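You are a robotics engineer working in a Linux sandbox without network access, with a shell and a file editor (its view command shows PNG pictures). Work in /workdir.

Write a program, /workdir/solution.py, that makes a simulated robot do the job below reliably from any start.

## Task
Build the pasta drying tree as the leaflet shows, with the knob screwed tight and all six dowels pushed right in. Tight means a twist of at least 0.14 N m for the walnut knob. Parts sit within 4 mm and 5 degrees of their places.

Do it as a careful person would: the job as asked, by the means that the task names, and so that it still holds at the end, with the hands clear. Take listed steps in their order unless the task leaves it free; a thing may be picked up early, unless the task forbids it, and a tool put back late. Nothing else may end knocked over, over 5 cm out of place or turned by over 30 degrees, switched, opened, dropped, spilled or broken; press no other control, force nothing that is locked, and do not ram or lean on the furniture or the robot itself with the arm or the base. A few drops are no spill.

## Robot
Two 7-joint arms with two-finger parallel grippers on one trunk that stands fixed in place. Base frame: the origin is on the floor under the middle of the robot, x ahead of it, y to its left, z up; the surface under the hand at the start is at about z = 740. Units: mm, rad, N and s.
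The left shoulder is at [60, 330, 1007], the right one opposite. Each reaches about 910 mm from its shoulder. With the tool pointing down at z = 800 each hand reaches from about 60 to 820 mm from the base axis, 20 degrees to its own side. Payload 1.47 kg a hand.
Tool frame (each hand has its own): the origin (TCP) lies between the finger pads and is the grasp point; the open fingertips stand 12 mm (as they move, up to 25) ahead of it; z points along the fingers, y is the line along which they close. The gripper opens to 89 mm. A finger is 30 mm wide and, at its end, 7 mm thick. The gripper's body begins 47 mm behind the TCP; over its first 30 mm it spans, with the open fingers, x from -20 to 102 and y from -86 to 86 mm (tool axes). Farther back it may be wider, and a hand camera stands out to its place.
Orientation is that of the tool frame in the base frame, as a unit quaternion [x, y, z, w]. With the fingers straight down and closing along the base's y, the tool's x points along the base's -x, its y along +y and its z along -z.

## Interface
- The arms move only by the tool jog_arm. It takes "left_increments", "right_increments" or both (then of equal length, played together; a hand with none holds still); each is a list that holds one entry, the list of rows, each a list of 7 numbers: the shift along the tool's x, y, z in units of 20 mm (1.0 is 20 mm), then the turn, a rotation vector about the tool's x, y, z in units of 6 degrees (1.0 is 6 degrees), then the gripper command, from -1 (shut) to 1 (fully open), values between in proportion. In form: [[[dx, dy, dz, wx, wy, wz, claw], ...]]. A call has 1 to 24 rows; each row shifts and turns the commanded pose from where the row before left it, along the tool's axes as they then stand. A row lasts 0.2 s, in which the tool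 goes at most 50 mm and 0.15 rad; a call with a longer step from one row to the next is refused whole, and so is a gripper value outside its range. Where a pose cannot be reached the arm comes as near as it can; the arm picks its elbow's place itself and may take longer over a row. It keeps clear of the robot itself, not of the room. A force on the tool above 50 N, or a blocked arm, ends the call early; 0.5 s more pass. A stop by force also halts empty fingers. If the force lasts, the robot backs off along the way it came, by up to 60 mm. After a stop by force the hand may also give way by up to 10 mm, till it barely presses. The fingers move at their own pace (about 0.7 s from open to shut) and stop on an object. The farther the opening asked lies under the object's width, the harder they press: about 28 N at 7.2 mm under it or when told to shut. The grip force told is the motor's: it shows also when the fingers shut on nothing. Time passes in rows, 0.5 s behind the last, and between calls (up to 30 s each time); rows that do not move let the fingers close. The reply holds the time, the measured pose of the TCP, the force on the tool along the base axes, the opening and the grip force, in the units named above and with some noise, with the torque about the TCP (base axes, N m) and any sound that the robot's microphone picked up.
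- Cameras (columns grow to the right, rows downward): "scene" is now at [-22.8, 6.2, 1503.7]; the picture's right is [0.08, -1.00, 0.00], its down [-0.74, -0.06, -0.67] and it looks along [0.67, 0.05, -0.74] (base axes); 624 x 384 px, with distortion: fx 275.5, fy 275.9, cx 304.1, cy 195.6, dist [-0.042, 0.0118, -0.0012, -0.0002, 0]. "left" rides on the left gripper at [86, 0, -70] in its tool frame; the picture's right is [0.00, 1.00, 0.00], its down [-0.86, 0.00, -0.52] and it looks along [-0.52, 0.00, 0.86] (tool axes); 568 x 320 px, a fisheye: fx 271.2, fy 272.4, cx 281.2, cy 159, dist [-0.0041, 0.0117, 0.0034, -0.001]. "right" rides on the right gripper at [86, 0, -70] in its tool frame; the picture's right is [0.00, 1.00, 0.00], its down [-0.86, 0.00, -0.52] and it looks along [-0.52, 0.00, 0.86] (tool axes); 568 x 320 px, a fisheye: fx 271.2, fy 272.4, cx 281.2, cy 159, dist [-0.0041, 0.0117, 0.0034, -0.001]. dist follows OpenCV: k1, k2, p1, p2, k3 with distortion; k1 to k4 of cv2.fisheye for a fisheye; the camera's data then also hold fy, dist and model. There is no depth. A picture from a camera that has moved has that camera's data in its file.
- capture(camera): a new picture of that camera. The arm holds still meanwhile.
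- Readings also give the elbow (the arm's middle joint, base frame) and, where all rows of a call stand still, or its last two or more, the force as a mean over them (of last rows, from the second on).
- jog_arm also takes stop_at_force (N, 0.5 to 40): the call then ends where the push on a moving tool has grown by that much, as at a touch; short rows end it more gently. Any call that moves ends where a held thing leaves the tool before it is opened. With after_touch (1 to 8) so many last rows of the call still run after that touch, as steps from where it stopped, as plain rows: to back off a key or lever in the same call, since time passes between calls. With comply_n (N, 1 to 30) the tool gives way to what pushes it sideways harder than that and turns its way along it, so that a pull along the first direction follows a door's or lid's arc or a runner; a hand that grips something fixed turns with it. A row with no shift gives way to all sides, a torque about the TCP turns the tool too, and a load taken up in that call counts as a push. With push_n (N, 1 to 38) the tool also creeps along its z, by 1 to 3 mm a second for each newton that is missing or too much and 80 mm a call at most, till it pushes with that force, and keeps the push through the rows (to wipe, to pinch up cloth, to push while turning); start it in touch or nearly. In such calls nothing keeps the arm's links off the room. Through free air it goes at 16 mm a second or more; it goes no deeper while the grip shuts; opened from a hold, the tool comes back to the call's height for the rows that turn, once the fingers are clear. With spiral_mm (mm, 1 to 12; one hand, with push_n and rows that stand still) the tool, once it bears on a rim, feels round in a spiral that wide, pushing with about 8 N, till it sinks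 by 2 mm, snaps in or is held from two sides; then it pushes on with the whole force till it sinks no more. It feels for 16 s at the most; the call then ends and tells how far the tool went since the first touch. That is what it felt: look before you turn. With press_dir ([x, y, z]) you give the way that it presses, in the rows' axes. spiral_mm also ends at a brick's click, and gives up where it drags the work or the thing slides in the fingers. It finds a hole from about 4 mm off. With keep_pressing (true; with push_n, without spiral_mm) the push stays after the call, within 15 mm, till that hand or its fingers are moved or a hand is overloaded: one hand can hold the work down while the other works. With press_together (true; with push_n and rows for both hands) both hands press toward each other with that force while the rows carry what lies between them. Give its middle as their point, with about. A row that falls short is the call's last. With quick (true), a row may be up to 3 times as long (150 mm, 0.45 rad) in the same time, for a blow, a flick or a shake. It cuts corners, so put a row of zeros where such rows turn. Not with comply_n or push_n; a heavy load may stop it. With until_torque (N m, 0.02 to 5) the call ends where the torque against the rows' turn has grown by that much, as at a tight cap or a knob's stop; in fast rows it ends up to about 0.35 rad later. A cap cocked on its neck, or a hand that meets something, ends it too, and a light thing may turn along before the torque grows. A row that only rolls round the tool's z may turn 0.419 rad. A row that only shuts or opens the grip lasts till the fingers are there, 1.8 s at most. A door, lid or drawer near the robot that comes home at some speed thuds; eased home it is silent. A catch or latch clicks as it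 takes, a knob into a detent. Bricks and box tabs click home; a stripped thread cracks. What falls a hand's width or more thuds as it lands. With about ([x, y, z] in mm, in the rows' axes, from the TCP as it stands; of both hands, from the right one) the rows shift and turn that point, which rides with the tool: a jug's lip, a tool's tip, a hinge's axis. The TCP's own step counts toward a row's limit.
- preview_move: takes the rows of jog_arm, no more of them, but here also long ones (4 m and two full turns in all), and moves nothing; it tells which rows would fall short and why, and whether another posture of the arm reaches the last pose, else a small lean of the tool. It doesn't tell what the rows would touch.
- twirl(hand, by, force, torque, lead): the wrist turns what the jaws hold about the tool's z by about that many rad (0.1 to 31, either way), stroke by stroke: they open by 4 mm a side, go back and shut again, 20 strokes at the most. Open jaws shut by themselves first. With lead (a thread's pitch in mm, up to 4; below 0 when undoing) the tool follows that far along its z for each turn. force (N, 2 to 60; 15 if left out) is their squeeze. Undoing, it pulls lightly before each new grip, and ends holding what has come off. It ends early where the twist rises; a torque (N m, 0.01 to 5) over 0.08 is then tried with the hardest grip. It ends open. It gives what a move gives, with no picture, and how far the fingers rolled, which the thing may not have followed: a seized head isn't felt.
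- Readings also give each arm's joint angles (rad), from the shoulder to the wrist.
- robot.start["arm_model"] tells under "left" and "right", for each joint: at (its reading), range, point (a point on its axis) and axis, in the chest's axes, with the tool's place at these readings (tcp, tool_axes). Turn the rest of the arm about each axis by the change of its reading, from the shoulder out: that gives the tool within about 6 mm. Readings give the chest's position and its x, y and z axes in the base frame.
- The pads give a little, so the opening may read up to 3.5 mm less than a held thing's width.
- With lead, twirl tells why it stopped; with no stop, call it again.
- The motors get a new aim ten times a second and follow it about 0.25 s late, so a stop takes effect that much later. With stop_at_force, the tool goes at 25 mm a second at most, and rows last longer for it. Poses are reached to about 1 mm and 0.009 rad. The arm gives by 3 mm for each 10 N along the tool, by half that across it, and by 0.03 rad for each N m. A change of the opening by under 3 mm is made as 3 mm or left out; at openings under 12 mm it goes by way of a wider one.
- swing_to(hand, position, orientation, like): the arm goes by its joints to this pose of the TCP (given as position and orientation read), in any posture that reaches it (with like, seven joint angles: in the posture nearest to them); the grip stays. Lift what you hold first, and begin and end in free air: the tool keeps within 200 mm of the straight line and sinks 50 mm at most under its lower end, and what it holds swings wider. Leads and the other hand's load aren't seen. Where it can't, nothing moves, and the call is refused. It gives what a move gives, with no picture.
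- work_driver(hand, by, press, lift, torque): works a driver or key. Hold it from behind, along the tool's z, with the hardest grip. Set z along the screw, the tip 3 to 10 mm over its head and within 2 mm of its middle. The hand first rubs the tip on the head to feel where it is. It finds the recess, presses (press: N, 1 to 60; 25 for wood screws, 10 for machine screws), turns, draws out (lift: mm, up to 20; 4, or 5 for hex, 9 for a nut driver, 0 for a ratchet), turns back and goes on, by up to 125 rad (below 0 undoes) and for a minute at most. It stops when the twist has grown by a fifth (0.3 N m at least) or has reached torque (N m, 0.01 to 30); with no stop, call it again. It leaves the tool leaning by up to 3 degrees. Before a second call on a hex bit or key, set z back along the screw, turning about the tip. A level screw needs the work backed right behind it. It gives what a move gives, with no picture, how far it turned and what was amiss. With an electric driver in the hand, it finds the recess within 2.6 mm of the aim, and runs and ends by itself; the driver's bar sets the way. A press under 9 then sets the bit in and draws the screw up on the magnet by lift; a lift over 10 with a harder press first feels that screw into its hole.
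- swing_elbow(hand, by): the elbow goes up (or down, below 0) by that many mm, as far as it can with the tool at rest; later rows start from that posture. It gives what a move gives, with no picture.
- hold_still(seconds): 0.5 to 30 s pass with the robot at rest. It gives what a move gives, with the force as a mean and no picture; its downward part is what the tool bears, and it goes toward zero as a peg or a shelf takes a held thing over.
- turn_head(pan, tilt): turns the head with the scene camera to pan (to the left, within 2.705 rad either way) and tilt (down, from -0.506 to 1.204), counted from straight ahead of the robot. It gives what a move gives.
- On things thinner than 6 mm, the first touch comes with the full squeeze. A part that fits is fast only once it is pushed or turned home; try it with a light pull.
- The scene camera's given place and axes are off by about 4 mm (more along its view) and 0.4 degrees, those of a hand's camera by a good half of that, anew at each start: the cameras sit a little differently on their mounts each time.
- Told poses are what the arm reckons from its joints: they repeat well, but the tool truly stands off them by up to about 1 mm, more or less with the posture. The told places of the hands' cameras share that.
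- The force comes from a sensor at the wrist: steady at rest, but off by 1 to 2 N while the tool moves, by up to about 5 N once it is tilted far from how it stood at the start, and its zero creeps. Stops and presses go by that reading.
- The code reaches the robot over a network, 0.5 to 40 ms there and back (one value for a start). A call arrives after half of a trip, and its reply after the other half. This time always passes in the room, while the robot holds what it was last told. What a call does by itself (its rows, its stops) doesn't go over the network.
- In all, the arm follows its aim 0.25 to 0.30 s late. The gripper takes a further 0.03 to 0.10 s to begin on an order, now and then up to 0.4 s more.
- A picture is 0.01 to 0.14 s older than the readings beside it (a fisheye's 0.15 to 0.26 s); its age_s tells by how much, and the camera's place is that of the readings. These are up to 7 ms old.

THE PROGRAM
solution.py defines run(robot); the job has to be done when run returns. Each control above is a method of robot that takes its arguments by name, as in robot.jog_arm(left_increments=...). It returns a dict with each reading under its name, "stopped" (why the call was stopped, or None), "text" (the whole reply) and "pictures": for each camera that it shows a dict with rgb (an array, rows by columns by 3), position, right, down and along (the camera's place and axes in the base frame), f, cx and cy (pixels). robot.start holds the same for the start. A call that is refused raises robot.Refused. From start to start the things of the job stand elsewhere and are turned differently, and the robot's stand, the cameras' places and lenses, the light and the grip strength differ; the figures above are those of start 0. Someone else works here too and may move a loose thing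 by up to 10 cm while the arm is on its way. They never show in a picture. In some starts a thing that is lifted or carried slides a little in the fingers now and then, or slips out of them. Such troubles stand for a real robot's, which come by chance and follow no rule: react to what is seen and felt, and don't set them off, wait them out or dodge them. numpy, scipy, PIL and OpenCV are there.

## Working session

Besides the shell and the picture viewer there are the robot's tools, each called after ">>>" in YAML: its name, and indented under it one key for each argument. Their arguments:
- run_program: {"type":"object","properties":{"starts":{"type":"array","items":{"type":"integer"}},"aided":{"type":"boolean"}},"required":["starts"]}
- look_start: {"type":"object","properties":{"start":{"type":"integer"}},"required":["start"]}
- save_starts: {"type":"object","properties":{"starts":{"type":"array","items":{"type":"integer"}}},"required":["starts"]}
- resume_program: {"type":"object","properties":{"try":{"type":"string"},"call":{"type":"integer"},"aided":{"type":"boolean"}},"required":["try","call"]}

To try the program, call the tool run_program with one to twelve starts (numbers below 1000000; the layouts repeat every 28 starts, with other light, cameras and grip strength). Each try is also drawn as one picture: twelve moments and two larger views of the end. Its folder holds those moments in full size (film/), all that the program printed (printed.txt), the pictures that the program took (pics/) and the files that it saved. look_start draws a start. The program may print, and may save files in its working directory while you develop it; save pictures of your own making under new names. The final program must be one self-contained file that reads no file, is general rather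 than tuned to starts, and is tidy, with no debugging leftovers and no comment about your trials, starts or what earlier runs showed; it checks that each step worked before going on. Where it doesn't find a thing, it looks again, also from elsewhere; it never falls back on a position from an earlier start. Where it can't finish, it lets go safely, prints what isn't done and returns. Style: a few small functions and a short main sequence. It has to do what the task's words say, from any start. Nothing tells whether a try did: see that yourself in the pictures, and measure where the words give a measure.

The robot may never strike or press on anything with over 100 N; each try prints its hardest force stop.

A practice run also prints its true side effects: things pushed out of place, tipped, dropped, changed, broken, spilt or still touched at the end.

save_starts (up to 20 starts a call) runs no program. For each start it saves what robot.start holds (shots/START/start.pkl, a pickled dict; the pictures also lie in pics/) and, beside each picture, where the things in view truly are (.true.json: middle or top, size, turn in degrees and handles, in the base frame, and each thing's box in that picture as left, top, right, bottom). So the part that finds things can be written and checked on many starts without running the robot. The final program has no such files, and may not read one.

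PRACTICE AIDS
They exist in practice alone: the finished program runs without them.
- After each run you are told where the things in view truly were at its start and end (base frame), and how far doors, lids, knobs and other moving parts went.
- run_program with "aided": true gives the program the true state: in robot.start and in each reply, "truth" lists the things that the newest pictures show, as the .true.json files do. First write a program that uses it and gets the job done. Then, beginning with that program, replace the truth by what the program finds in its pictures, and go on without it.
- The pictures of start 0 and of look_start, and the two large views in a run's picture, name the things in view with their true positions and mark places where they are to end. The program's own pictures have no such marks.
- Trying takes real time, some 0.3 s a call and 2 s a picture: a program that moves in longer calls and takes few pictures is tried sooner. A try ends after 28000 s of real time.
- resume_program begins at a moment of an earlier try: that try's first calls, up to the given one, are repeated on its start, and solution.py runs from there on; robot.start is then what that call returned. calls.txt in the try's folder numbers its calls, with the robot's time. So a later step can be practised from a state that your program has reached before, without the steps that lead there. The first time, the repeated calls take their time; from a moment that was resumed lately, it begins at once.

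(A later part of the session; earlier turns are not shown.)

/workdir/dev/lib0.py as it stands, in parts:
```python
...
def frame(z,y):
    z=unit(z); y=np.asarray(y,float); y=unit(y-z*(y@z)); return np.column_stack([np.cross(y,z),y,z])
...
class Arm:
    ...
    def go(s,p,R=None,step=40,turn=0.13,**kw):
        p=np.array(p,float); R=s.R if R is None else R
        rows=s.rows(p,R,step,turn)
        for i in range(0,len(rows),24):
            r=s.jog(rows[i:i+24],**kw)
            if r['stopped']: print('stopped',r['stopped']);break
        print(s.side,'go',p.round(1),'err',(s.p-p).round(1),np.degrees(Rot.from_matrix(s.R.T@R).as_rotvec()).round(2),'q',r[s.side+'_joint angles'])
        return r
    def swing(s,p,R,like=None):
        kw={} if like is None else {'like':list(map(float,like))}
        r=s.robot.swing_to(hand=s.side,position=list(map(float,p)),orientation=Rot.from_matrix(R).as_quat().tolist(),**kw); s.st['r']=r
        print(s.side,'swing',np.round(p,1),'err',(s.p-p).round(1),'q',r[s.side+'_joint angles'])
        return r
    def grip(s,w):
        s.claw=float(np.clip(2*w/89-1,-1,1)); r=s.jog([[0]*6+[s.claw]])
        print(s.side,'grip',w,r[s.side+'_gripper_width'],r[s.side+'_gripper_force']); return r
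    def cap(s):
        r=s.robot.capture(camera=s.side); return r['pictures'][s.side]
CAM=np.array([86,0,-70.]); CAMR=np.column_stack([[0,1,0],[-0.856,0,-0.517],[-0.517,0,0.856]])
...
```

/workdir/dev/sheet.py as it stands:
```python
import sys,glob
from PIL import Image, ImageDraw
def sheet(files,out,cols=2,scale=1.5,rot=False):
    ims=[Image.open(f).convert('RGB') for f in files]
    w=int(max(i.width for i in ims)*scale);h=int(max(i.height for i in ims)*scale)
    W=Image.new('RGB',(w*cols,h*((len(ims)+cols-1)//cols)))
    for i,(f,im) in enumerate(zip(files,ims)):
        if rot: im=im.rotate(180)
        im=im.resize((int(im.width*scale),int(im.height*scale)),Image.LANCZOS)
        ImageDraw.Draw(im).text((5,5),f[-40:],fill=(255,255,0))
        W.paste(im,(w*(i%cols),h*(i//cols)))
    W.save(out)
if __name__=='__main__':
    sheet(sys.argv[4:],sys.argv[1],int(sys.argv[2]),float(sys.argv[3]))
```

View /workdir/dev/a.png

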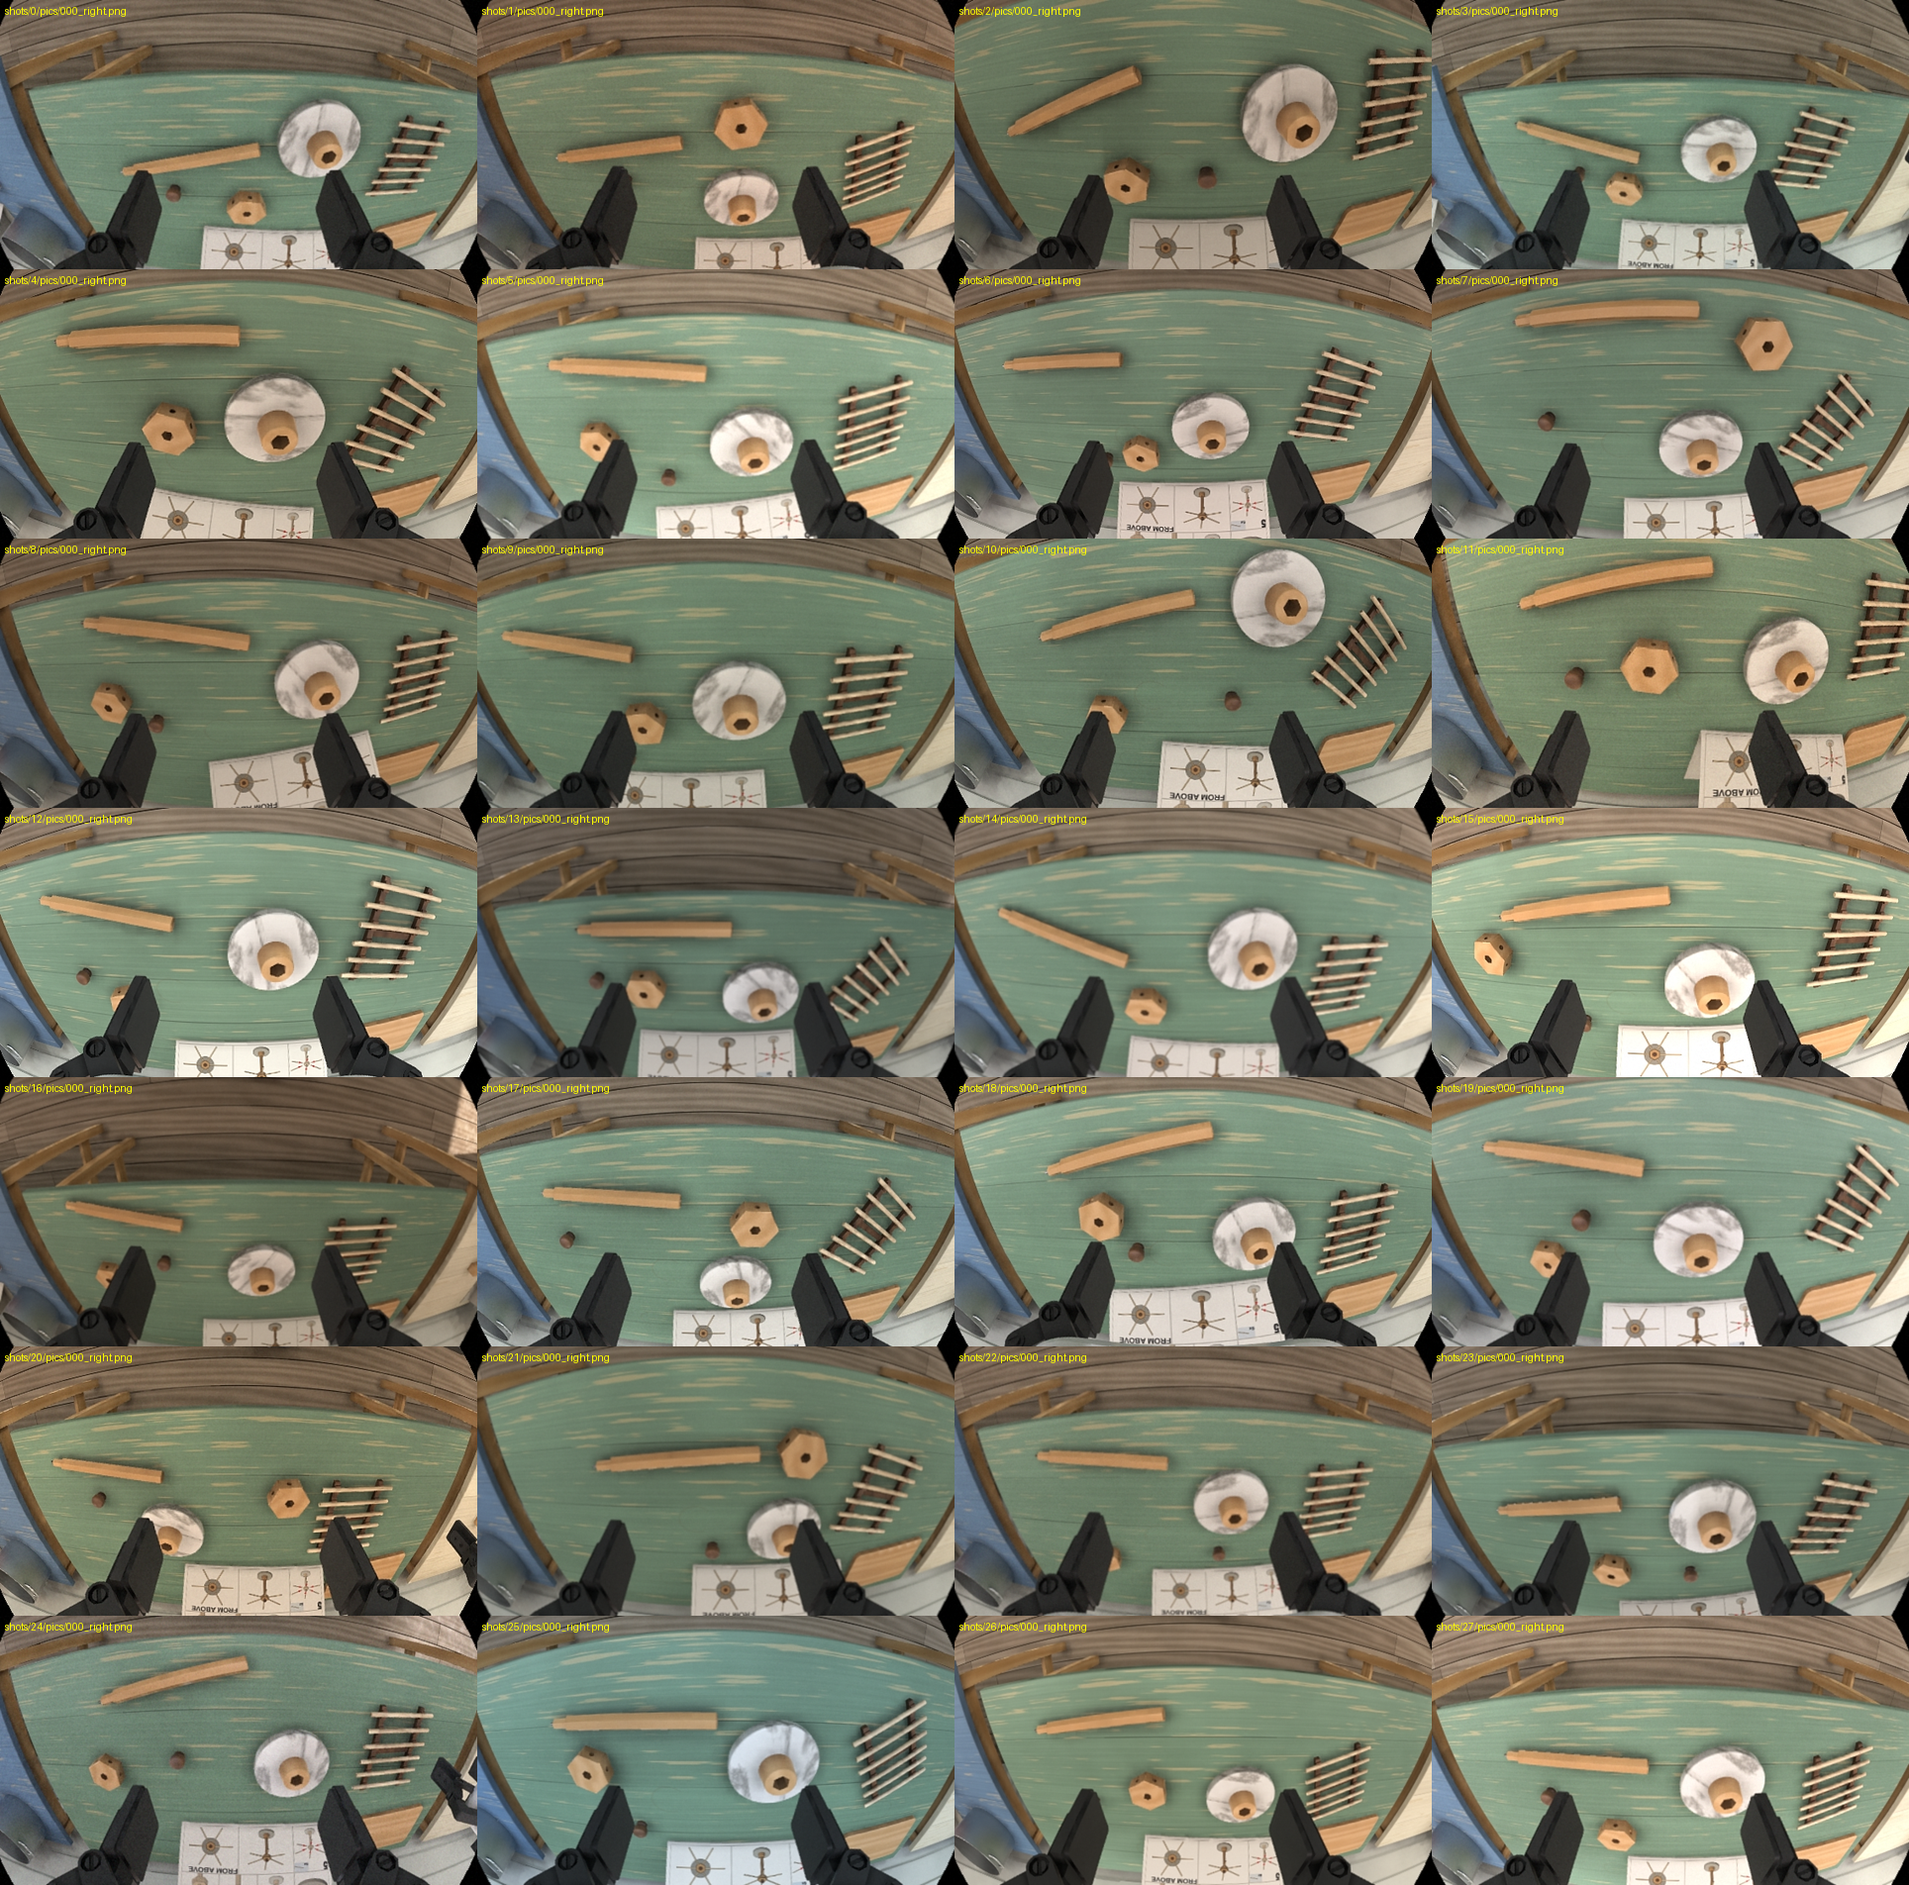

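```bash
cd /workdir; cat > dev/kin0.py <<'E'
class Chain:
    def __init__(s,start,side):
        m=start['arm_model'][side]; o=np.array(start['chest position'])
        s.at=np.array(m['at']); s.pt=np.array(m['point'])+o; s.ax=np.array(m['axis']); s.ax/=np.linalg.norm(s.ax,axis=1)[:,None]
        s.tcp=np.array(m['tcp'])+o; s.R0=Rot.from_matrix(np.array(m['tool_axes']).T).as_matrix()
        s.lo,s.hi=np.array(m['range']).T
    def fk(s,q):
        q=np.atleast_2d(q); n=len(q)
        R=np.tile(np.eye(3),(n,1,1)); t=np.zeros((n,3)); P=np.empty((n,7,3)); A=np.empty((n,7,3))
        for i in range(7):
            A[:,i]=R@s.ax[i]; P[:,i]=R@s.pt[i]+t
            R=Rot.from_rotvec(A[:,i]*(q[:,i]-s.at[i])[:,None]).as_matrix()@R
            t=P[:,i]-R@s.pt[i]
        return R@s.tcp+t,R@s.R0,P,A
    def ik(s,p,R,q,it=60):
        q=np.array(np.atleast_2d(q),float)
        rest=np.array([0,0,0,1.5,0,0.6,0]); w=np.array([.3,.3,1,.3,.3,.1,.1])
        for k in range(it):
            t,Q,P,A=s.fk(q)
            e=np.hstack([(p-t)/300,Rot.from_matrix(R@Q.transpose(0,2,1)).as_rotvec()])
            J=np.concatenate([np.cross(A,t[:,None]-P)/300,A],2).transpose(0,2,1)
            Ji=J.transpose(0,2,1)@np.linalg.inv(J@J.transpose(0,2,1)+np.eye(6)*(1e-2 if k<it-10 else 1e-3))
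            z=(rest-q)*w*0.3*(k<it-10)
            d=(Ji@(e-(J@z[...,None])[...,0])[...,None])[...,0]+z
            d/=np.maximum(1,np.abs(d).max(1)/0.4)[:,None]
            q=np.clip(q+d,s.lo+.1,s.hi-.1)
        return q,np.linalg.norm(e,axis=1)*300
def aim(az,tilt):
    az,tilt=np.radians(az),np.radians(tilt)
    return frame([np.sin(tilt)*np.cos(az),np.sin(tilt)*np.sin(az),-np.cos(tilt)],[np.sin(az),-np.cos(az),0])
E
cat > dev/e3.py <<'E'
def run(robot):
    st={'r':robot.start}
    R=Arm(robot,'right',st); L=Arm(robot,'left',st)
    for A in (R,L): A.ch=Chain(robot.start,A.side)
    log=[]
    def sw(A,p,Q):
        q,e=A.ch.ik(np.array(p,float),Q,[0,0,0,1.5,0,.6,0]); q=q[0]
        q0=np.array(st['r'][A.side+'_joint angles'])
        print('plan',q.round(3),e.round(2))
        n=int(np.ceil(np.abs(q-q0).max()/1.0))
        for i in range(1,n+1):
            qi=q0+(q-q0)*i/n; t,Qi,_,_=A.ch.fk(qi)
            t0=st['r']['clock']
            try: r=A.swing(t[0] if i<n else np.array(p,float),Qi[0] if i<n else Q,qi)
            except robot.Refused as ex: print('refused',ex); return
            print('   want',qi.round(3),'dt',round(r['clock']-t0,2),r['stopped'], 'fkerr',(A.ch.fk(r[A.side+'_joint angles'])[0][0]-A.p).round(1))
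    def shot(A):
        pic=A.cap(); r=st['r']
        print('  cam in tool',(A.R.T@(pic['position']-A.p)).round(2), r[A.side+'_orientation'])
        log.append((A.side,pic,{k:v for k,v in r.items() if k!='pictures'}))
    sw(L,[450,450,1050],aim(0,30)); print(st['r']['text']); shot(L)
    sw(R,[550,-250,1050],aim(0,30)); shot(R)
    for az,tilt,d in [(30,30,100),(60,30,100),(0,30,100),(30,50,80),(30,15,130),(90,20,120),(30,30,40)]:
        Q=aim(az,tilt); cam=np.array([598,57,804.])-Q@CAMR[:,2]*(d+110)
        sw(R,cam-Q@CAM,Q); shot(R)
    Q=aim(30,30); R.go([598,57,860],Q); shot(R)
    R.go([598,57,790],Q,step=15); r=R.grip(0); print(r['right_wrist_force'])
    r=R.go([598,57,800],Q,step=2); r=robot.hold_still(seconds=1); print(r['text']); st['r']=r; shot(R)
    r=R.go([598,57,790],Q,step=2); print(r['right_wrist_force'])
    for k in range(4):
        r=R.go([598-8*(k+1),57-10*(k+1),790],Q,step=5); print(r['right_wrist_force'],r['right_moment'])
    r=R.go([560,10,790],aim(-20,30),step=5,turn=0.06); print(r['right_wrist_force'],r['right_moment'])
    R.grip(89); R.go(R.p-R.R[:,2]*100); shot(R)
    R.go([450,-300,1000])
    for az,tilt,d in [(-30,30,100),(-60,30,100),(0,30,100),(-30,50,80),(-30,15,130),(-90,20,120),(-30,30,40)]:
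        Q=aim(az,tilt); cam=np.array([560,10,804.])-Q@CAMR[:,2]*(d+110)
        sw(L,cam-Q@CAM,Q); shot(L)
    pickle.dump(log,open('log.pkl','wb'))
E
cat dev/lib0.py dev/kin0.py dev/e3.py > solution.py; python3 - <<'E'
exec(open('/workdir/solution.py').read())
d=pickle.load(open('shots/0/start.pkl','rb'))
for s in ['left','right']:
    c=Chain(d,s); print(c.fk(d[s+'_joint angles'])[:2]); print(c.fk(np.zeros(7)))
    print(c.ik(np.array([550,0,1050.]),aim(0,30),[0,0,0,1.5,0,.6,0]))
print(aim(0,30))
E
```

```text
(array([[492.56585391, 434.30467214, 994.65951452]]), array([[[-9.99999786e-01,  2.27087652e-04, -6.13124145e-04],
        [ 2.26850542e-04,  9.99999899e-01,  3.86767229e-04],
        [ 6.13211914e-04,  3.86628059e-04, -9.99999737e-01]]]))
(array([[ -40.96674419,  330.07020689, 1889.24745489]]), array([[[-9.99999963e-01,  2.45052332e-04, -1.19470681e-04],
        [-2.45059864e-04, -9.99999968e-01,  6.30343125e-05],
        [-1.19455231e-04,  6.30635877e-05,  9.99999991e-01]]]), array([[[  60.1       ,  330.        , 1007.        ],
        [  60.1       ,  330.        , 1007.        ],
        [  60.0612523 ,  330.00794806, 1299.96569498],
        [ 112.61243141,  330.05901008, 1299.99679817],
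        [  35.10145543,  330.12894069, 1642.45983809],
        [  35.10145543,  330.12894069, 1642.45983809],
        [ -40.94885115,  330.07574435, 1739.44745606]]]), array([[[ 0.00000000e+00,  0.00000000e+00, -1.00000000e+00],
        [-4.38403757e-05,  9.99999999e-01,  0.00000000e+00],
        [-5.21456441e-05,  3.87582811e-05, -9.99999998e-01],
        [-9.36508200e-05,  9.99999995e-01, -1.85993923e-05],
        [ 2.93365479e-05, -4.14654780e-05, -9.99999999e-01],
        [-2.33367251e-04,  9.99999971e-01, -5.31219805e-05],
        [ 1.19470681e-04, -6.30343123e-05, -9.99999991e-01]]]))
(array([[ 0.55605345,  0.08380353,  0.13737954,  1.8625548 , -0.46162384,
         0.83174077,  0.94184168]]), array([4.50295242e-13]))
(array([[ 451.00253152, -104.62790579, 1036.13566833]]), array([[[-9.99999471e-01, -1.02819993e-03,  9.67348381e-06],
        [-1.02820712e-03,  9.99999171e-01, -7.75464055e-04],
        [-8.87614370e-06, -7.75473591e-04, -9.99999699e-01]]]))
(array([[ -40.90026259, -330.03250614, 1889.35832341]]), array([[[-9.99999999e-01,  1.81141263e-05, -3.65077897e-05],
        [-1.81145807e-05, -1.00000000e+00,  1.24470220e-05],
        [-3.65075642e-05,  1.24476833e-05,  9.99999999e-01]]]), array([[[  60.1       , -330.        , 1007.        ],
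        [  60.1       , -330.        , 1007.        ],
        [  60.08040439, -329.95098883, 1300.02173505],
        [ 112.59989413, -330.00331521, 1300.04318712],
        [  35.20437684, -329.94988465, 1642.54514485],
        [  35.20437684, -329.94988465, 1642.54514485],
        [ -40.84985775, -330.01937865, 1739.55833247]]]), array([[[ 0.00000000e+00,  0.00000000e+00,  1.00000000e+00],
        [ 4.58458284e-05,  9.99999999e-01,  0.00000000e+00],
        [ 3.15952446e-06, -3.64602014e-05,  9.99999999e-01],
        [-4.63164810e-06,  9.99999999e-01, -3.58500476e-05],
        [ 2.00108997e-05,  1.07291362e-04,  9.99999994e-01],
        [-9.66897772e-06,  9.99999999e-01, -4.92716951e-05],
        [-3.65327911e-05,  1.25220215e-05,  9.99999999e-01]]]))
(array([[ 0.55594225,  0.08365954,  0.13736709,  1.86268821, -0.46168031,
         0.83170326,  0.94181192]]), array([3.34799763e-13]))
[[ 0.8660254  0.         0.5      ]
 [ 0.        -1.         0.       ]
 [ 0.5        0.        -0.8660254]]
```

>>> run_program:
  starts: [0]
  aided: true

```text
start 0: the program ran to its end; ended at 80 s after 68 calls; force stops 0; side effects: none; picture: runs/005_start0/film.png
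truly, at the start (base frame, mm): marble foot middle [598.0, 57.0, 772.0], turned -100.0 degrees; beech post middle [647.0, -217.0, 753.0], turned 102.0 degrees; six-sided hub middle [780.0, -83.0, 758.0], turned 51.0 degrees; birch dowel middle [562.0, 335.0, 757.0], turned -5.0 degrees; birch dowel middle [602.0, 332.0, 757.0], turned -5.0 degrees; birch dowel middle [642.0, 328.0, 757.0], turned -5.0 degrees; birch dowel middle [683.0, 325.0, 757.0], turned 175.0 degrees; birch dowel middle [721.0, 321.0, 757.0], turned -5.0 degrees; birch dowel middle [761.0, 318.0, 757.0], turned -5.0 degrees; walnut knob middle [734.0, -250.0, 758.0], turned -46.0 degrees; dowel rest middle [662.0, 326.0, 748.0], turned -95.0 degrees
truly, at the end (base frame, mm): marble foot middle [558.0, 10.0, 772.0], turned -146.0 degrees; beech post middle [647.0, -217.0, 753.0], turned 102.0 degrees; six-sided hub middle [780.0, -83.0, 758.0], turned 51.0 degrees; birch dowel middle [562.0, 335.0, 757.0], turned -5.0 degrees; birch dowel middle [602.0, 332.0, 757.0], turned -5.0 degrees; birch dowel middle [642.0, 328.0, 757.0], turned -5.0 degrees; birch dowel middle [683.0, 325.0, 757.0], turned 175.0 degrees; birch dowel middle [721.0, 321.0, 757.0], turned -5.0 degrees; birch dowel middle [761.0, 318.0, 757.0], turned -5.0 degrees; walnut knob middle [734.0, -250.0, 758.0], turned -46.0 degrees; dowel rest middle [662.0, 326.0, 748.0], turned -95.0 degrees
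 [0.545, 0.162, 0.07, 2.162, -0.251, 0.476, 0.459]
   want [ 0.48   0.163  0.132  2.163 -0.274  0.477  0.47 ] dt 1.6 None fkerr [-0.  -1.1  0.6]
left swing [524.7  10.  910.3] err [ 0.   0.  -0.1] q [0.618, 0.169, 0.045, 2.149, -0.705, 0.504, 1.234]
   want [ 0.572  0.168  0.093  2.149 -0.721  0.509  1.243] dt 1.6 None fkerr [ 0.1  0.  -0.5]
  cam in tool [ 84.61  -0.25 -70.27] [0.966, 0.002, 0.258, 0.0]
plan [ 0.532  0.243  0.112  2.607  0.195 -0.586 -0.108] [0.]
left swing [489.2 -27.6 871.9] err [ 0.   0.4 -0.5] q [0.574, 0.206, 0.079, 2.377, -0.267, -0.038, 0.576]
   want [ 0.575  0.206  0.079  2.378 -0.255 -0.041  0.563] dt 1.6 None fkerr [-0.5 -0.4  0. ]
left swing [505.3  41.6 872.9] err [ 0.4  0.4 -0. ] q [0.522, 0.243, 0.119, 2.608, 0.187, -0.586, -0.105]
   want [ 0.532  0.243  0.112  2.607  0.195 -0.586 -0.108] dt 1.4 None fkerr [-0.6 -0.1 -0.6]
  cam in tool [ 84.09   0.39 -70.45] [0.875, -0.235, 0.408, 0.11]
plan [ 0.465  0.26   0.117  1.863 -0.063  0.759  0.091] [0.]
left swing [544.9  -7.4 886.8] err [0.3 0.2 0.4] q [0.475, 0.251, 0.136, 2.236, 0.051, 0.084, 0.003]
   want [ 0.494  0.252  0.118  2.236  0.062  0.087 -0.007] dt 1.6 None fkerr [-0.1 -0.8  0.7]
left swing [561.5   9.1 944.7] err [0.5 0.4 0. ] q [0.506, 0.262, 0.07, 1.859, -0.044, 0.763, 0.077]
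   want [ 0.465  0.26   0.117  1.863 -0.063  0.759  0.091] dt 1.5 None fkerr [ 0.6  0.7 -0.2]
  cam in tool [ 84.38   0.57 -69.62] [0.958, -0.257, 0.124, 0.033]
plan [ 0.316  0.314  0.154  1.802  0.34   0.899 -1.308] [0.]
left swing [561.   19.5 936. ] err [-0.1 -0.1  0.5] q [0.353, 0.29, 0.176, 1.833, 0.122, 0.827, -0.597]
   want [ 0.411  0.288  0.112  1.83   0.148  0.831 -0.615] dt 1.5 None fkerr [ 0.   0.4 -1. ]
left swing [560.   22.5 934.5] err [ 0.6 -0.2 -0.6] q [0.316, 0.318, 0.155, 1.798, 0.337, 0.901, -1.304]
   want [ 0.316  0.314  0.154  1.802  0.34   0.899 -1.308] dt 1.6 None fkerr [-0.2 -0.2 -0.2]
  cam in tool [ 85.32   1.52 -69.46] [0.697, -0.696, 0.122, 0.123]
plan [ 0.521  0.251  0.016  2.335 -0.293  0.034  0.302] [0.]
left swing [568.2  47.7 878.5] err [ 0.3  0.1 -0.3] q [0.426, 0.284, 0.077, 2.066, 0.026, 0.464, -0.501]
   want [ 0.418  0.284  0.086  2.066  0.022  0.467 -0.501] dt 1.7 None fkerr [ 0.7 -0.1  1.2]
left swing [528.4  28.3 850.4] err [-0.5 -0.2  0.1] q [0.538, 0.25, 0.0, 2.34, -0.284, 0.024, 0.295]
   want [ 0.521  0.251  0.016  2.335 -0.293  0.034  0.302] dt 1.6 None fkerr [ 0.   0.  -0.1]
  cam in tool [ 84.38   0.15 -70.36] [0.932, -0.251, 0.252, 0.068]
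```

```bash
cd /workdir; cat runs/005_start0/printed.txt | cut -c1-220 | head -150; python3 dev/sheet.py dev/a.png 4 0.85 $(ls runs/005_start0/pics/*.png | grep -v 000_)
```

```text
plan [-0.223 -0.61  -0.129  2.536  0.148  0.721 -0.434] [0.]
left swing [ 481.4  447.1 1011.4] err [ 0.5 -0.2  0.6] q [-1.229, -0.372, 0.876, 2.175, 0.264, 1.093, 1.887]
   want [-1.176 -0.356  0.834  2.181  0.236  1.083  1.91 ] dt 1.6 None fkerr [ 0.   0.1 -0.2]
left swing [ 469.5  454.6 1035.1] err [-0.   0.3  0.1] q [-0.833, -0.431, 0.492, 2.297, 0.188, 0.962, 1.143]
   want [-0.858 -0.44   0.513  2.3    0.206  0.962  1.128] dt 1.6 None fkerr [ 0.3  0.1 -0.2]
left swing [ 458.   456.3 1051.7] err [-0.1 -0.2 -0. ] q [-0.548, -0.529, 0.199, 2.421, 0.185, 0.838, 0.337]
   want [-0.54  -0.525  0.192  2.418  0.177  0.842  0.347] dt 1.7 None fkerr [ 0.2 -0.2  0.3]
left swing [ 450.  450. 1050.] err [-0.4  0.4  0.3] q [-0.232, -0.611, -0.122, 2.538, 0.155, 0.721, -0.442]
   want [-0.223 -0.61  -0.129  2.536  0.148  0.721 -0.434] dt 1.6 None fkerr [-0.  -0.1 -0.5]
clock: 6.5
left_position: [449.6, 450.4, 1050.3]
left_orientation: [0.966, -0.001, 0.26, -0.001]
left_wrist_force: [-0.1, 0.0, 0.1]
left_moment: [0.0, 0.0, 0.0]
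left_gripper_width: 88.8
left_gripper_force: 0.1
left_joint angles: [-0.232, -0.611, -0.122, 2.538, 0.155, 0.721, -0.442]
left_elbow: [-64.0, 307.0, 1276.9]
right_position: [450.8, -104.7, 1036.3]
right_orientation: [0.0, 1.0, 0.0, 0.0]
right_wrist_force: [-0.3, 0.0, -0.2]
right_moment: [0.0, -0.04, 0.0]
right_gripper_width: 88.8
right_gripper_force: 0.0
right_joint angles: [0.538, -0.096, -0.014, 1.946, -0.002, 1.29, -2.618]
right_elbow: [81.0, -318.3, 1304.1]
chest position: [0.1, -0.0, 1007.0]
chest axes: [[1.0, 0.0, 0.0], [0.0, 1.0, 0.0], [0.0, 0.0, 1.0]]
head pan, tilt: [0.077, 0.841]
  cam in tool [ 84.33   0.29 -69.8 ] [0.966, -0.001, 0.26, -0.001]
plan [ 0.12  -0.293  0.064  2.302 -0.128  0.62   0.271] [0.]
right swing [ 495.  -149.2 1036.1] err [ 0.  -0.2 -0.7] q [0.421, -0.157, -0.009, 2.059, -0.051, 1.073, -1.648]
   want [ 0.399 -0.162  0.012  2.065 -0.044  1.067 -1.655] dt 1.8 None fkerr [ 0.5 -0.4  0.5]
right swing [ 528.5 -198.7 1040.7] err [ 0.2  0.1 -0.5] q [0.271, -0.225, 0.028, 2.183, -0.089, 0.841, -0.686]
   want [ 0.259 -0.227  0.038  2.184 -0.086  0.843 -0.692] dt 1.9 None fkerr [0.3 0.6 0.1]
right swing [ 550. -250. 1050.] err [-0.4 -0.4  0.4] q [0.073, -0.295, 0.108, 2.302, -0.11, 0.621, 0.26]
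   want [ 0.12  -0.293  0.064  2.302 -0.128  0.62   0.271] dt 1.8 None fkerr [ 0.2 -0.1  0. ]
  cam in tool [ 85.97  -0.24 -70.44] [0.966, 0.0, 0.259, 0.002]
plan [ 0.545  0.312  0.084  2.026 -0.256  0.291  0.321] [0.]
right swing [567.4  39.3 910.3] err [-0.2 -0.  -1. ] q [0.538, 0.314, 0.091, 2.025, -0.274, 0.295, 0.337]
   want [ 0.545  0.312  0.084  2.026 -0.256  0.291  0.321] dt 1.5 None fkerr [-0.1 -0.2 -0. ]
  cam in tool [ 85.63  -0.47 -70.48] [0.934, 0.249, 0.25, -0.065]
plan [ 0.366  0.346  0.216  1.95   0.422  0.419 -0.844] [0.]
right swing [576.   28.1 907.8] err [0.1 0.1 0.5] q [0.443, 0.332, 0.162, 1.984, 0.073, 0.361, -0.25]
   want [ 0.452  0.33   0.153  1.988  0.074  0.357 -0.254] dt 1.4 None fkerr [ 0.4 -0.  -0.5]
right swing [580.3  26.4 910.3] err [-0.  -0.  -0.3] q [0.354, 0.349, 0.227, 1.948, 0.421, 0.422, -0.848]
   want [ 0.366  0.346  0.216  1.95   0.422  0.419 -0.844] dt 1.4 None fkerr [ 0.2 -0.2 -0.5]
  cam in tool [ 86.01  -0.27 -70.56] [0.835, 0.485, 0.223, -0.131]
plan [ 0.69   0.382  0.042  1.849 -0.654  0.606  1.214] [0.]
right swing [564.9  42.  902.9] err [-0.3 -0.3 -0.2] q [0.457, 0.358, 0.175, 1.922, 0.061, 0.473, -0.162]
   want [ 0.466  0.36   0.165  1.915  0.063  0.483 -0.161] dt 1.6 None fkerr [-0.1  0.4  0. ]
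right swing [558.6  50.2 901.4] err [ 0.2 -0.1  0.2] q [0.576, 0.372, 0.105, 1.88, -0.291, 0.546, 0.518]
   want [ 0.578  0.371  0.103  1.882 -0.296  0.544  0.527] dt 1.5 None fkerr [ 0.   0.  -0.4]
right swing [562.7  57.  910.3] err [-0.1  0.4  0.3] q [0.698, 0.382, 0.033, 1.845, -0.641, 0.607, 1.204]
   want [ 0.69   0.382  0.042  1.849 -0.654  0.606  1.214] dt 1.5 None fkerr [0.5 0.2 0.8]
  cam in tool [ 85.92  -0.43 -70.76] [0.966, -0.001, 0.257, 0.0]
plan [ 0.698  0.394  0.059  2.334  0.415 -0.485 -0.241] [0.]
right swing [521.9 104.3 876.2] err [ 0.1 -0.5  0.1] q [0.702, 0.387, 0.04, 2.091, -0.122, 0.059, 0.489]
   want [ 0.698  0.388  0.046  2.09  -0.113  0.061  0.481] dt 1.6 None fkerr [0.2 0.  0.3]
right swing [543.3  25.4 872.9] err [-0.5 -0.3  0.3] q [0.682, 0.394, 0.079, 2.335, 0.428, -0.49, -0.257]
   want [ 0.698  0.394  0.059  2.334  0.415 -0.485 -0.241] dt 1.5 None fkerr [0.1 0.2 0.1]
  cam in tool [ 85.03   0.84 -70.11] [0.875, 0.236, 0.409, -0.109]
plan [ 0.552  0.494  0.1    1.521 -0.099  0.87   0.164] [0.]
right swing [570.6  97.6 892.7] err [-0.4  0.7  0.4] q [0.621, 0.443, 0.086, 1.927, 0.15, 0.192, -0.028]
   want [ 0.617  0.444  0.089  1.928  0.165  0.19  -0.046] dt 1.6 None fkerr [-0.1  0.2  0.4]
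right swing [599.5  57.9 944.7] err [-0.9  0.  -0.1] q [0.55, 0.492, 0.103, 1.527, -0.099, 0.866, 0.164]
   want [ 0.552  0.494  0.1    1.521 -0.099  0.87   0.164] dt 1.5 None fkerr [-0.2  0.3 -0.7]
  cam in tool [ 85.93  -0.23 -71.14] [0.958, 0.257, 0.127, -0.035]
plan [ 0.387  0.537  0.173  1.482  0.259  0.966 -1.173] [0.]
right swing [597.8  49.2 935.8] err [ 0.5  0.2 -0. ] q [0.452, 0.515, 0.159, 1.506, 0.066, 0.911, -0.501]
   want [ 0.468  0.514  0.138  1.505  0.08   0.916 -0.505] dt 1.5 None fkerr [0.1 0.  0.3]
right swing [598.   44.5 934.5] err [ 0.4 -0.2 -0.1] q [0.372, 0.539, 0.192, 1.48, 0.243, 0.963, -1.161]
   want [ 0.387  0.537  0.173  1.482  0.259  0.966 -1.173] dt 1.5 None fkerr [ 0.8 -0.1  0.5]
  cam in tool [ 86.1   -0.31 -70.53] [0.698, 0.695, 0.122, -0.122]
plan [ 0.6    0.426  0.009  2.056 -0.322  0.145  0.391] [0.]
right swing [604.8  27.1 880.8] err [ 0.3 -0.5  0.1] q [0.482, 0.483, 0.105, 1.766, -0.042, 0.555, -0.386]
   want [ 0.486  0.483  0.101  1.768 -0.04   0.554 -0.385] dt 1.7 None fkerr [0.1 0.7 0.5]
right swing [566.4  38.7 850.4] err [ 0.2  0.2 -0.1] q [0.6, 0.428, 0.009, 2.056, -0.319, 0.14, 0.387]
   want [ 0.6    0.426  0.009  2.056 -0.322  0.145  0.391] dt 1.6 None fkerr [ 0.1  0.1 -0.3]
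  cam in tool [ 8.569e+01  3.000e-02 -7.063e+01] [0.933, 0.251, 0.251, -0.068]
right go [598.  57. 860.] err [ 0.1 -0.7 -0.2] [ 0.17  0.14 -0.33] q [0.572, 0.503, 0.044, 1.897, -0.286, 0.23, 0.349]
  cam in tool [ 85.69  -0.41 -70.96] [0.934, 0.247, 0.249, -0.066]
right go [598.  57. 790.] err [0.  0.7 0.7] [-0.01 -0.13  0.14] q [0.625, 0.653, -0.026, 1.89, -0.321, 0.08, 0.394]
right grip 0 61.0 27.7
[-0.5, 1.1, 0.3]
right go [598.  57. 800.] err [ 0.1 -0.5 -6.5] [ 0.36  0.21 -0.16] q [0.627, 0.642, -0.028, 1.892, -0.319, 0.093, 0.398]
clock: 40.7
left_position: [450.2, 449.8, 1049.7]
left_orientation: [0.966, 0.0, 0.26, -0.001]
left_wrist_force: [0.0, 0.1, 0.1]
left_mean force: [0.03, 0.04, 0.02]
left_moment: [-0.01, 0.01, 0.0]
left_gripper_width: 88.8
left_gripper_force: 0.0
left_joint angles: [-0.232, -0.609, -0.12, 2.538, 0.155, 0.719, -0.44]
left_elbow: [-63.2, 306.8, 1276.9]
right_position: [598.2, 56.3, 793.4]
right_orientation: [0.934, 0.248, 0.25, -0.065]
right_wrist_force: [0.5, -0.2, -15.2]
right_mean force: [0.48, -0.18, -15.23]
right_moment: [0.03, 0.07, 0.03]
right_gripper_width: 61.0
right_gripper_force: 27.5
right_joint angles: [0.627, 0.644, -0.028, 1.892, -0.319, 0.093, 0.398]
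right_elbow: [236.9, -204.1, 1210.2]
chest position: [0.4, -0.0, 1007.0]
chest axes: [[1.0, 0.0, -0.0003], [0.0, 1.0, 0.0], [0.0003, 0.0, 1.0]]
head pan, tilt: [0.077, 0.841]
  cam in tool [ 8.587e+01 -5.000e-02 -7.057e+01] [0.934, 0.248, 0.25, -0.065]
right go [598.  57. 790.] err [ 0.1 -0.6  0.4] [-0.12  0.23  0.2 ] q [0.614, 0.649, -0.017, 1.888, -0.319, 0.091, 0.387]
[0.4, -1.0, -14.4]
right go [590.  47. 790.] err [-0.7  1.6  5.6] [0.02 0.15 0.23] q [0.625, 0.609, -0.031, 1.944, -0.326, 0.073, 0.394]
[0.0, 0.2, -15.3] [0.0, -0.01, -0.01]
right go [582.  37. 790.] err [-0.3 -0.3  0.6] [ 0.23 -0.07 -0.31] q [0.634, 0.592, -0.056, 2.004, -0.332, 0.024, 0.408]
[0.3, 0.5, -14.4] [-0.04, 0.0, 0.03]
right go [574.  27. 790.] err [1.  0.3 0.6] [-0.06  0.11  0.1 ] q [0.62, 0.565, -0.051, 2.047, -0.339, 0.007, 0.396]
[0.3, -0.6, -14.5] [0.04, 0.04, 0.0]
right go [566.  17. 790.] err [0.2 0.3 0.4] [-0.14 -0.02  0.08] q [0.621, 0.538, -0.063, 2.101, -0.346, -0.021, 0.398]
[-1.6, -1.3, -10.4] [0.29, 0.23, 0.24]
right go [560.  10. 790.] err [-0.6  0.7  0.3] [-0.12 -0.11 -0.07] q [1.361, 0.717, -0.721, 1.939, -0.08, 0.403, 1.248]
[0.9, 0.0, -13.5] [0.12, -0.04, 0.03]
right grip 89 88.8 0.1
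right go [511.3  26.9 875.7] err [ 0.9 -1.2 -1.1] [0. 0. 0.] q [1.599, 0.494, -0.878, 2.011, -0.194, 0.59, 1.325]
  cam in tool [ 85.52  -0.19 -70.86] [0.951, -0.168, 0.256, 0.044]
right go [ 450. -300. 1000.] err [-1.   1.8 -0.2] [ 0.02 -0.13 -0.13] q [1.267, -0.974, -0.813, 2.574, -1.176, 1.241, 1.344]
plan [ 0.448  0.113  0.116  2.307 -0.156  0.202  0.181] [0.]
left swing [529.4  27.7 910.3] err [ 0.3 -0.3 -0.6] q [0.391, 0.117, 0.171, 2.299, -0.182, 0.213, 0.199]
   want [ 0.448  0.113  0.116  2.307 -0.156  0.202  0.181] dt 1.6 None fkerr [0.5 0.4 0.4]
  cam in tool [ 84.16   0.83 -70.31] [0.934, -0.25, 0.247, 0.065]
plan [ 0.341  0.151  0.166  2.193  0.626  0.416 -1.076] [0.]
left swing [540.2  43.3 907.7] err [-0.2  0.1  0.3] q [0.337, 0.133, 0.197, 2.25, 0.211, 0.311, -0.433]
   want [ 0.366  0.134  0.169  2.246  0.222  0.314 -0.438] dt 1.5 None fkerr [-0.3  0.5 -0.8]
left swing [542.3  40.6 910.3] err [-0.1 -0.9  0.2] q [0.297, 0.152, 0.211, 2.192, 0.62, 0.415, -1.075]
   want [ 0.341  0.151  0.166  2.193  0.626  0.416 -1.076] dt 1.4 None fkerr [0.1 0.1 0.4]
  cam in tool [ 84.48   1.02 -70.06] [0.836, -0.484, 0.224, 0.132]
plan [ 0.572  0.168  0.093  2.149 -0.721  0.509  1.243] [0.]
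left swing [528.1  26.9 904.9] err [-0.  -0.3  0.3] q [0.466, 0.155, 0.094, 2.18, 0.199, 0.443, -0.319]
   want [ 0.389  0.157  0.172  2.178  0.173  0.446 -0.302] dt 1.7 None fkerr [ 0.   0.5 -0.4]
left swing [522.1  19.1 903.6] err [-0.6 -0.7 -0.1] q [0.545, 0.162, 0.07, 2.162, -0.251, 0.476, 0.459]
   want [ 0.48   0.163  0.132  2.163 -0.274  0.477  0.47 ] dt 1.6 None fkerr [-0.  -1.1  0.6]
left swing [524.7  10.  910.3] err [ 0.   0.  -0.1] q [0.618, 0.169, 0.045, 2.149, -0.705, 0.504, 1.234]
   want [ 0.572  0.168  0.093  2.149 -0.721  0.509  1.243] dt 1.6 None fkerr [ 0.1  0.  -0.5]
  cam in tool [ 84.61  -0.25 -70.27] [0.966, 0.002, 0.258, 0.0]
plan [ 0.532  0.243  0.112  2.607  0.195 -0.586 -0.108] [0.]
left swing [489.2 -27.6 871.9] err [ 0.   0.4 -0.5] q [0.574, 0.206, 0.079, 2.377, -0.267, -0.038, 0.576]
   want [ 0.575  0.206  0.079  2.378 -0.255 -0.041  0.563] dt 1.6 None fkerr [-0.5 -0.4  0. ]
left swing [505.3  41.6 872.9] err [ 0.4  0.4 -0. ] q [0.522, 0.243, 0.119, 2.608, 0.187, -0.586, -0.105]
   want [ 0.532  0.243  0.112  2.607  0.195 -0.586 -0.108] dt 1.4 None fkerr [-0.6 -0.1 -0.6]
  cam in tool [ 84.09   0.39 -70.45] [0.875, -0.235, 0.408, 0.11]
plan [ 0.465  0.26   0.117  1.863 -0.063  0.759  0.091] [0.]
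```

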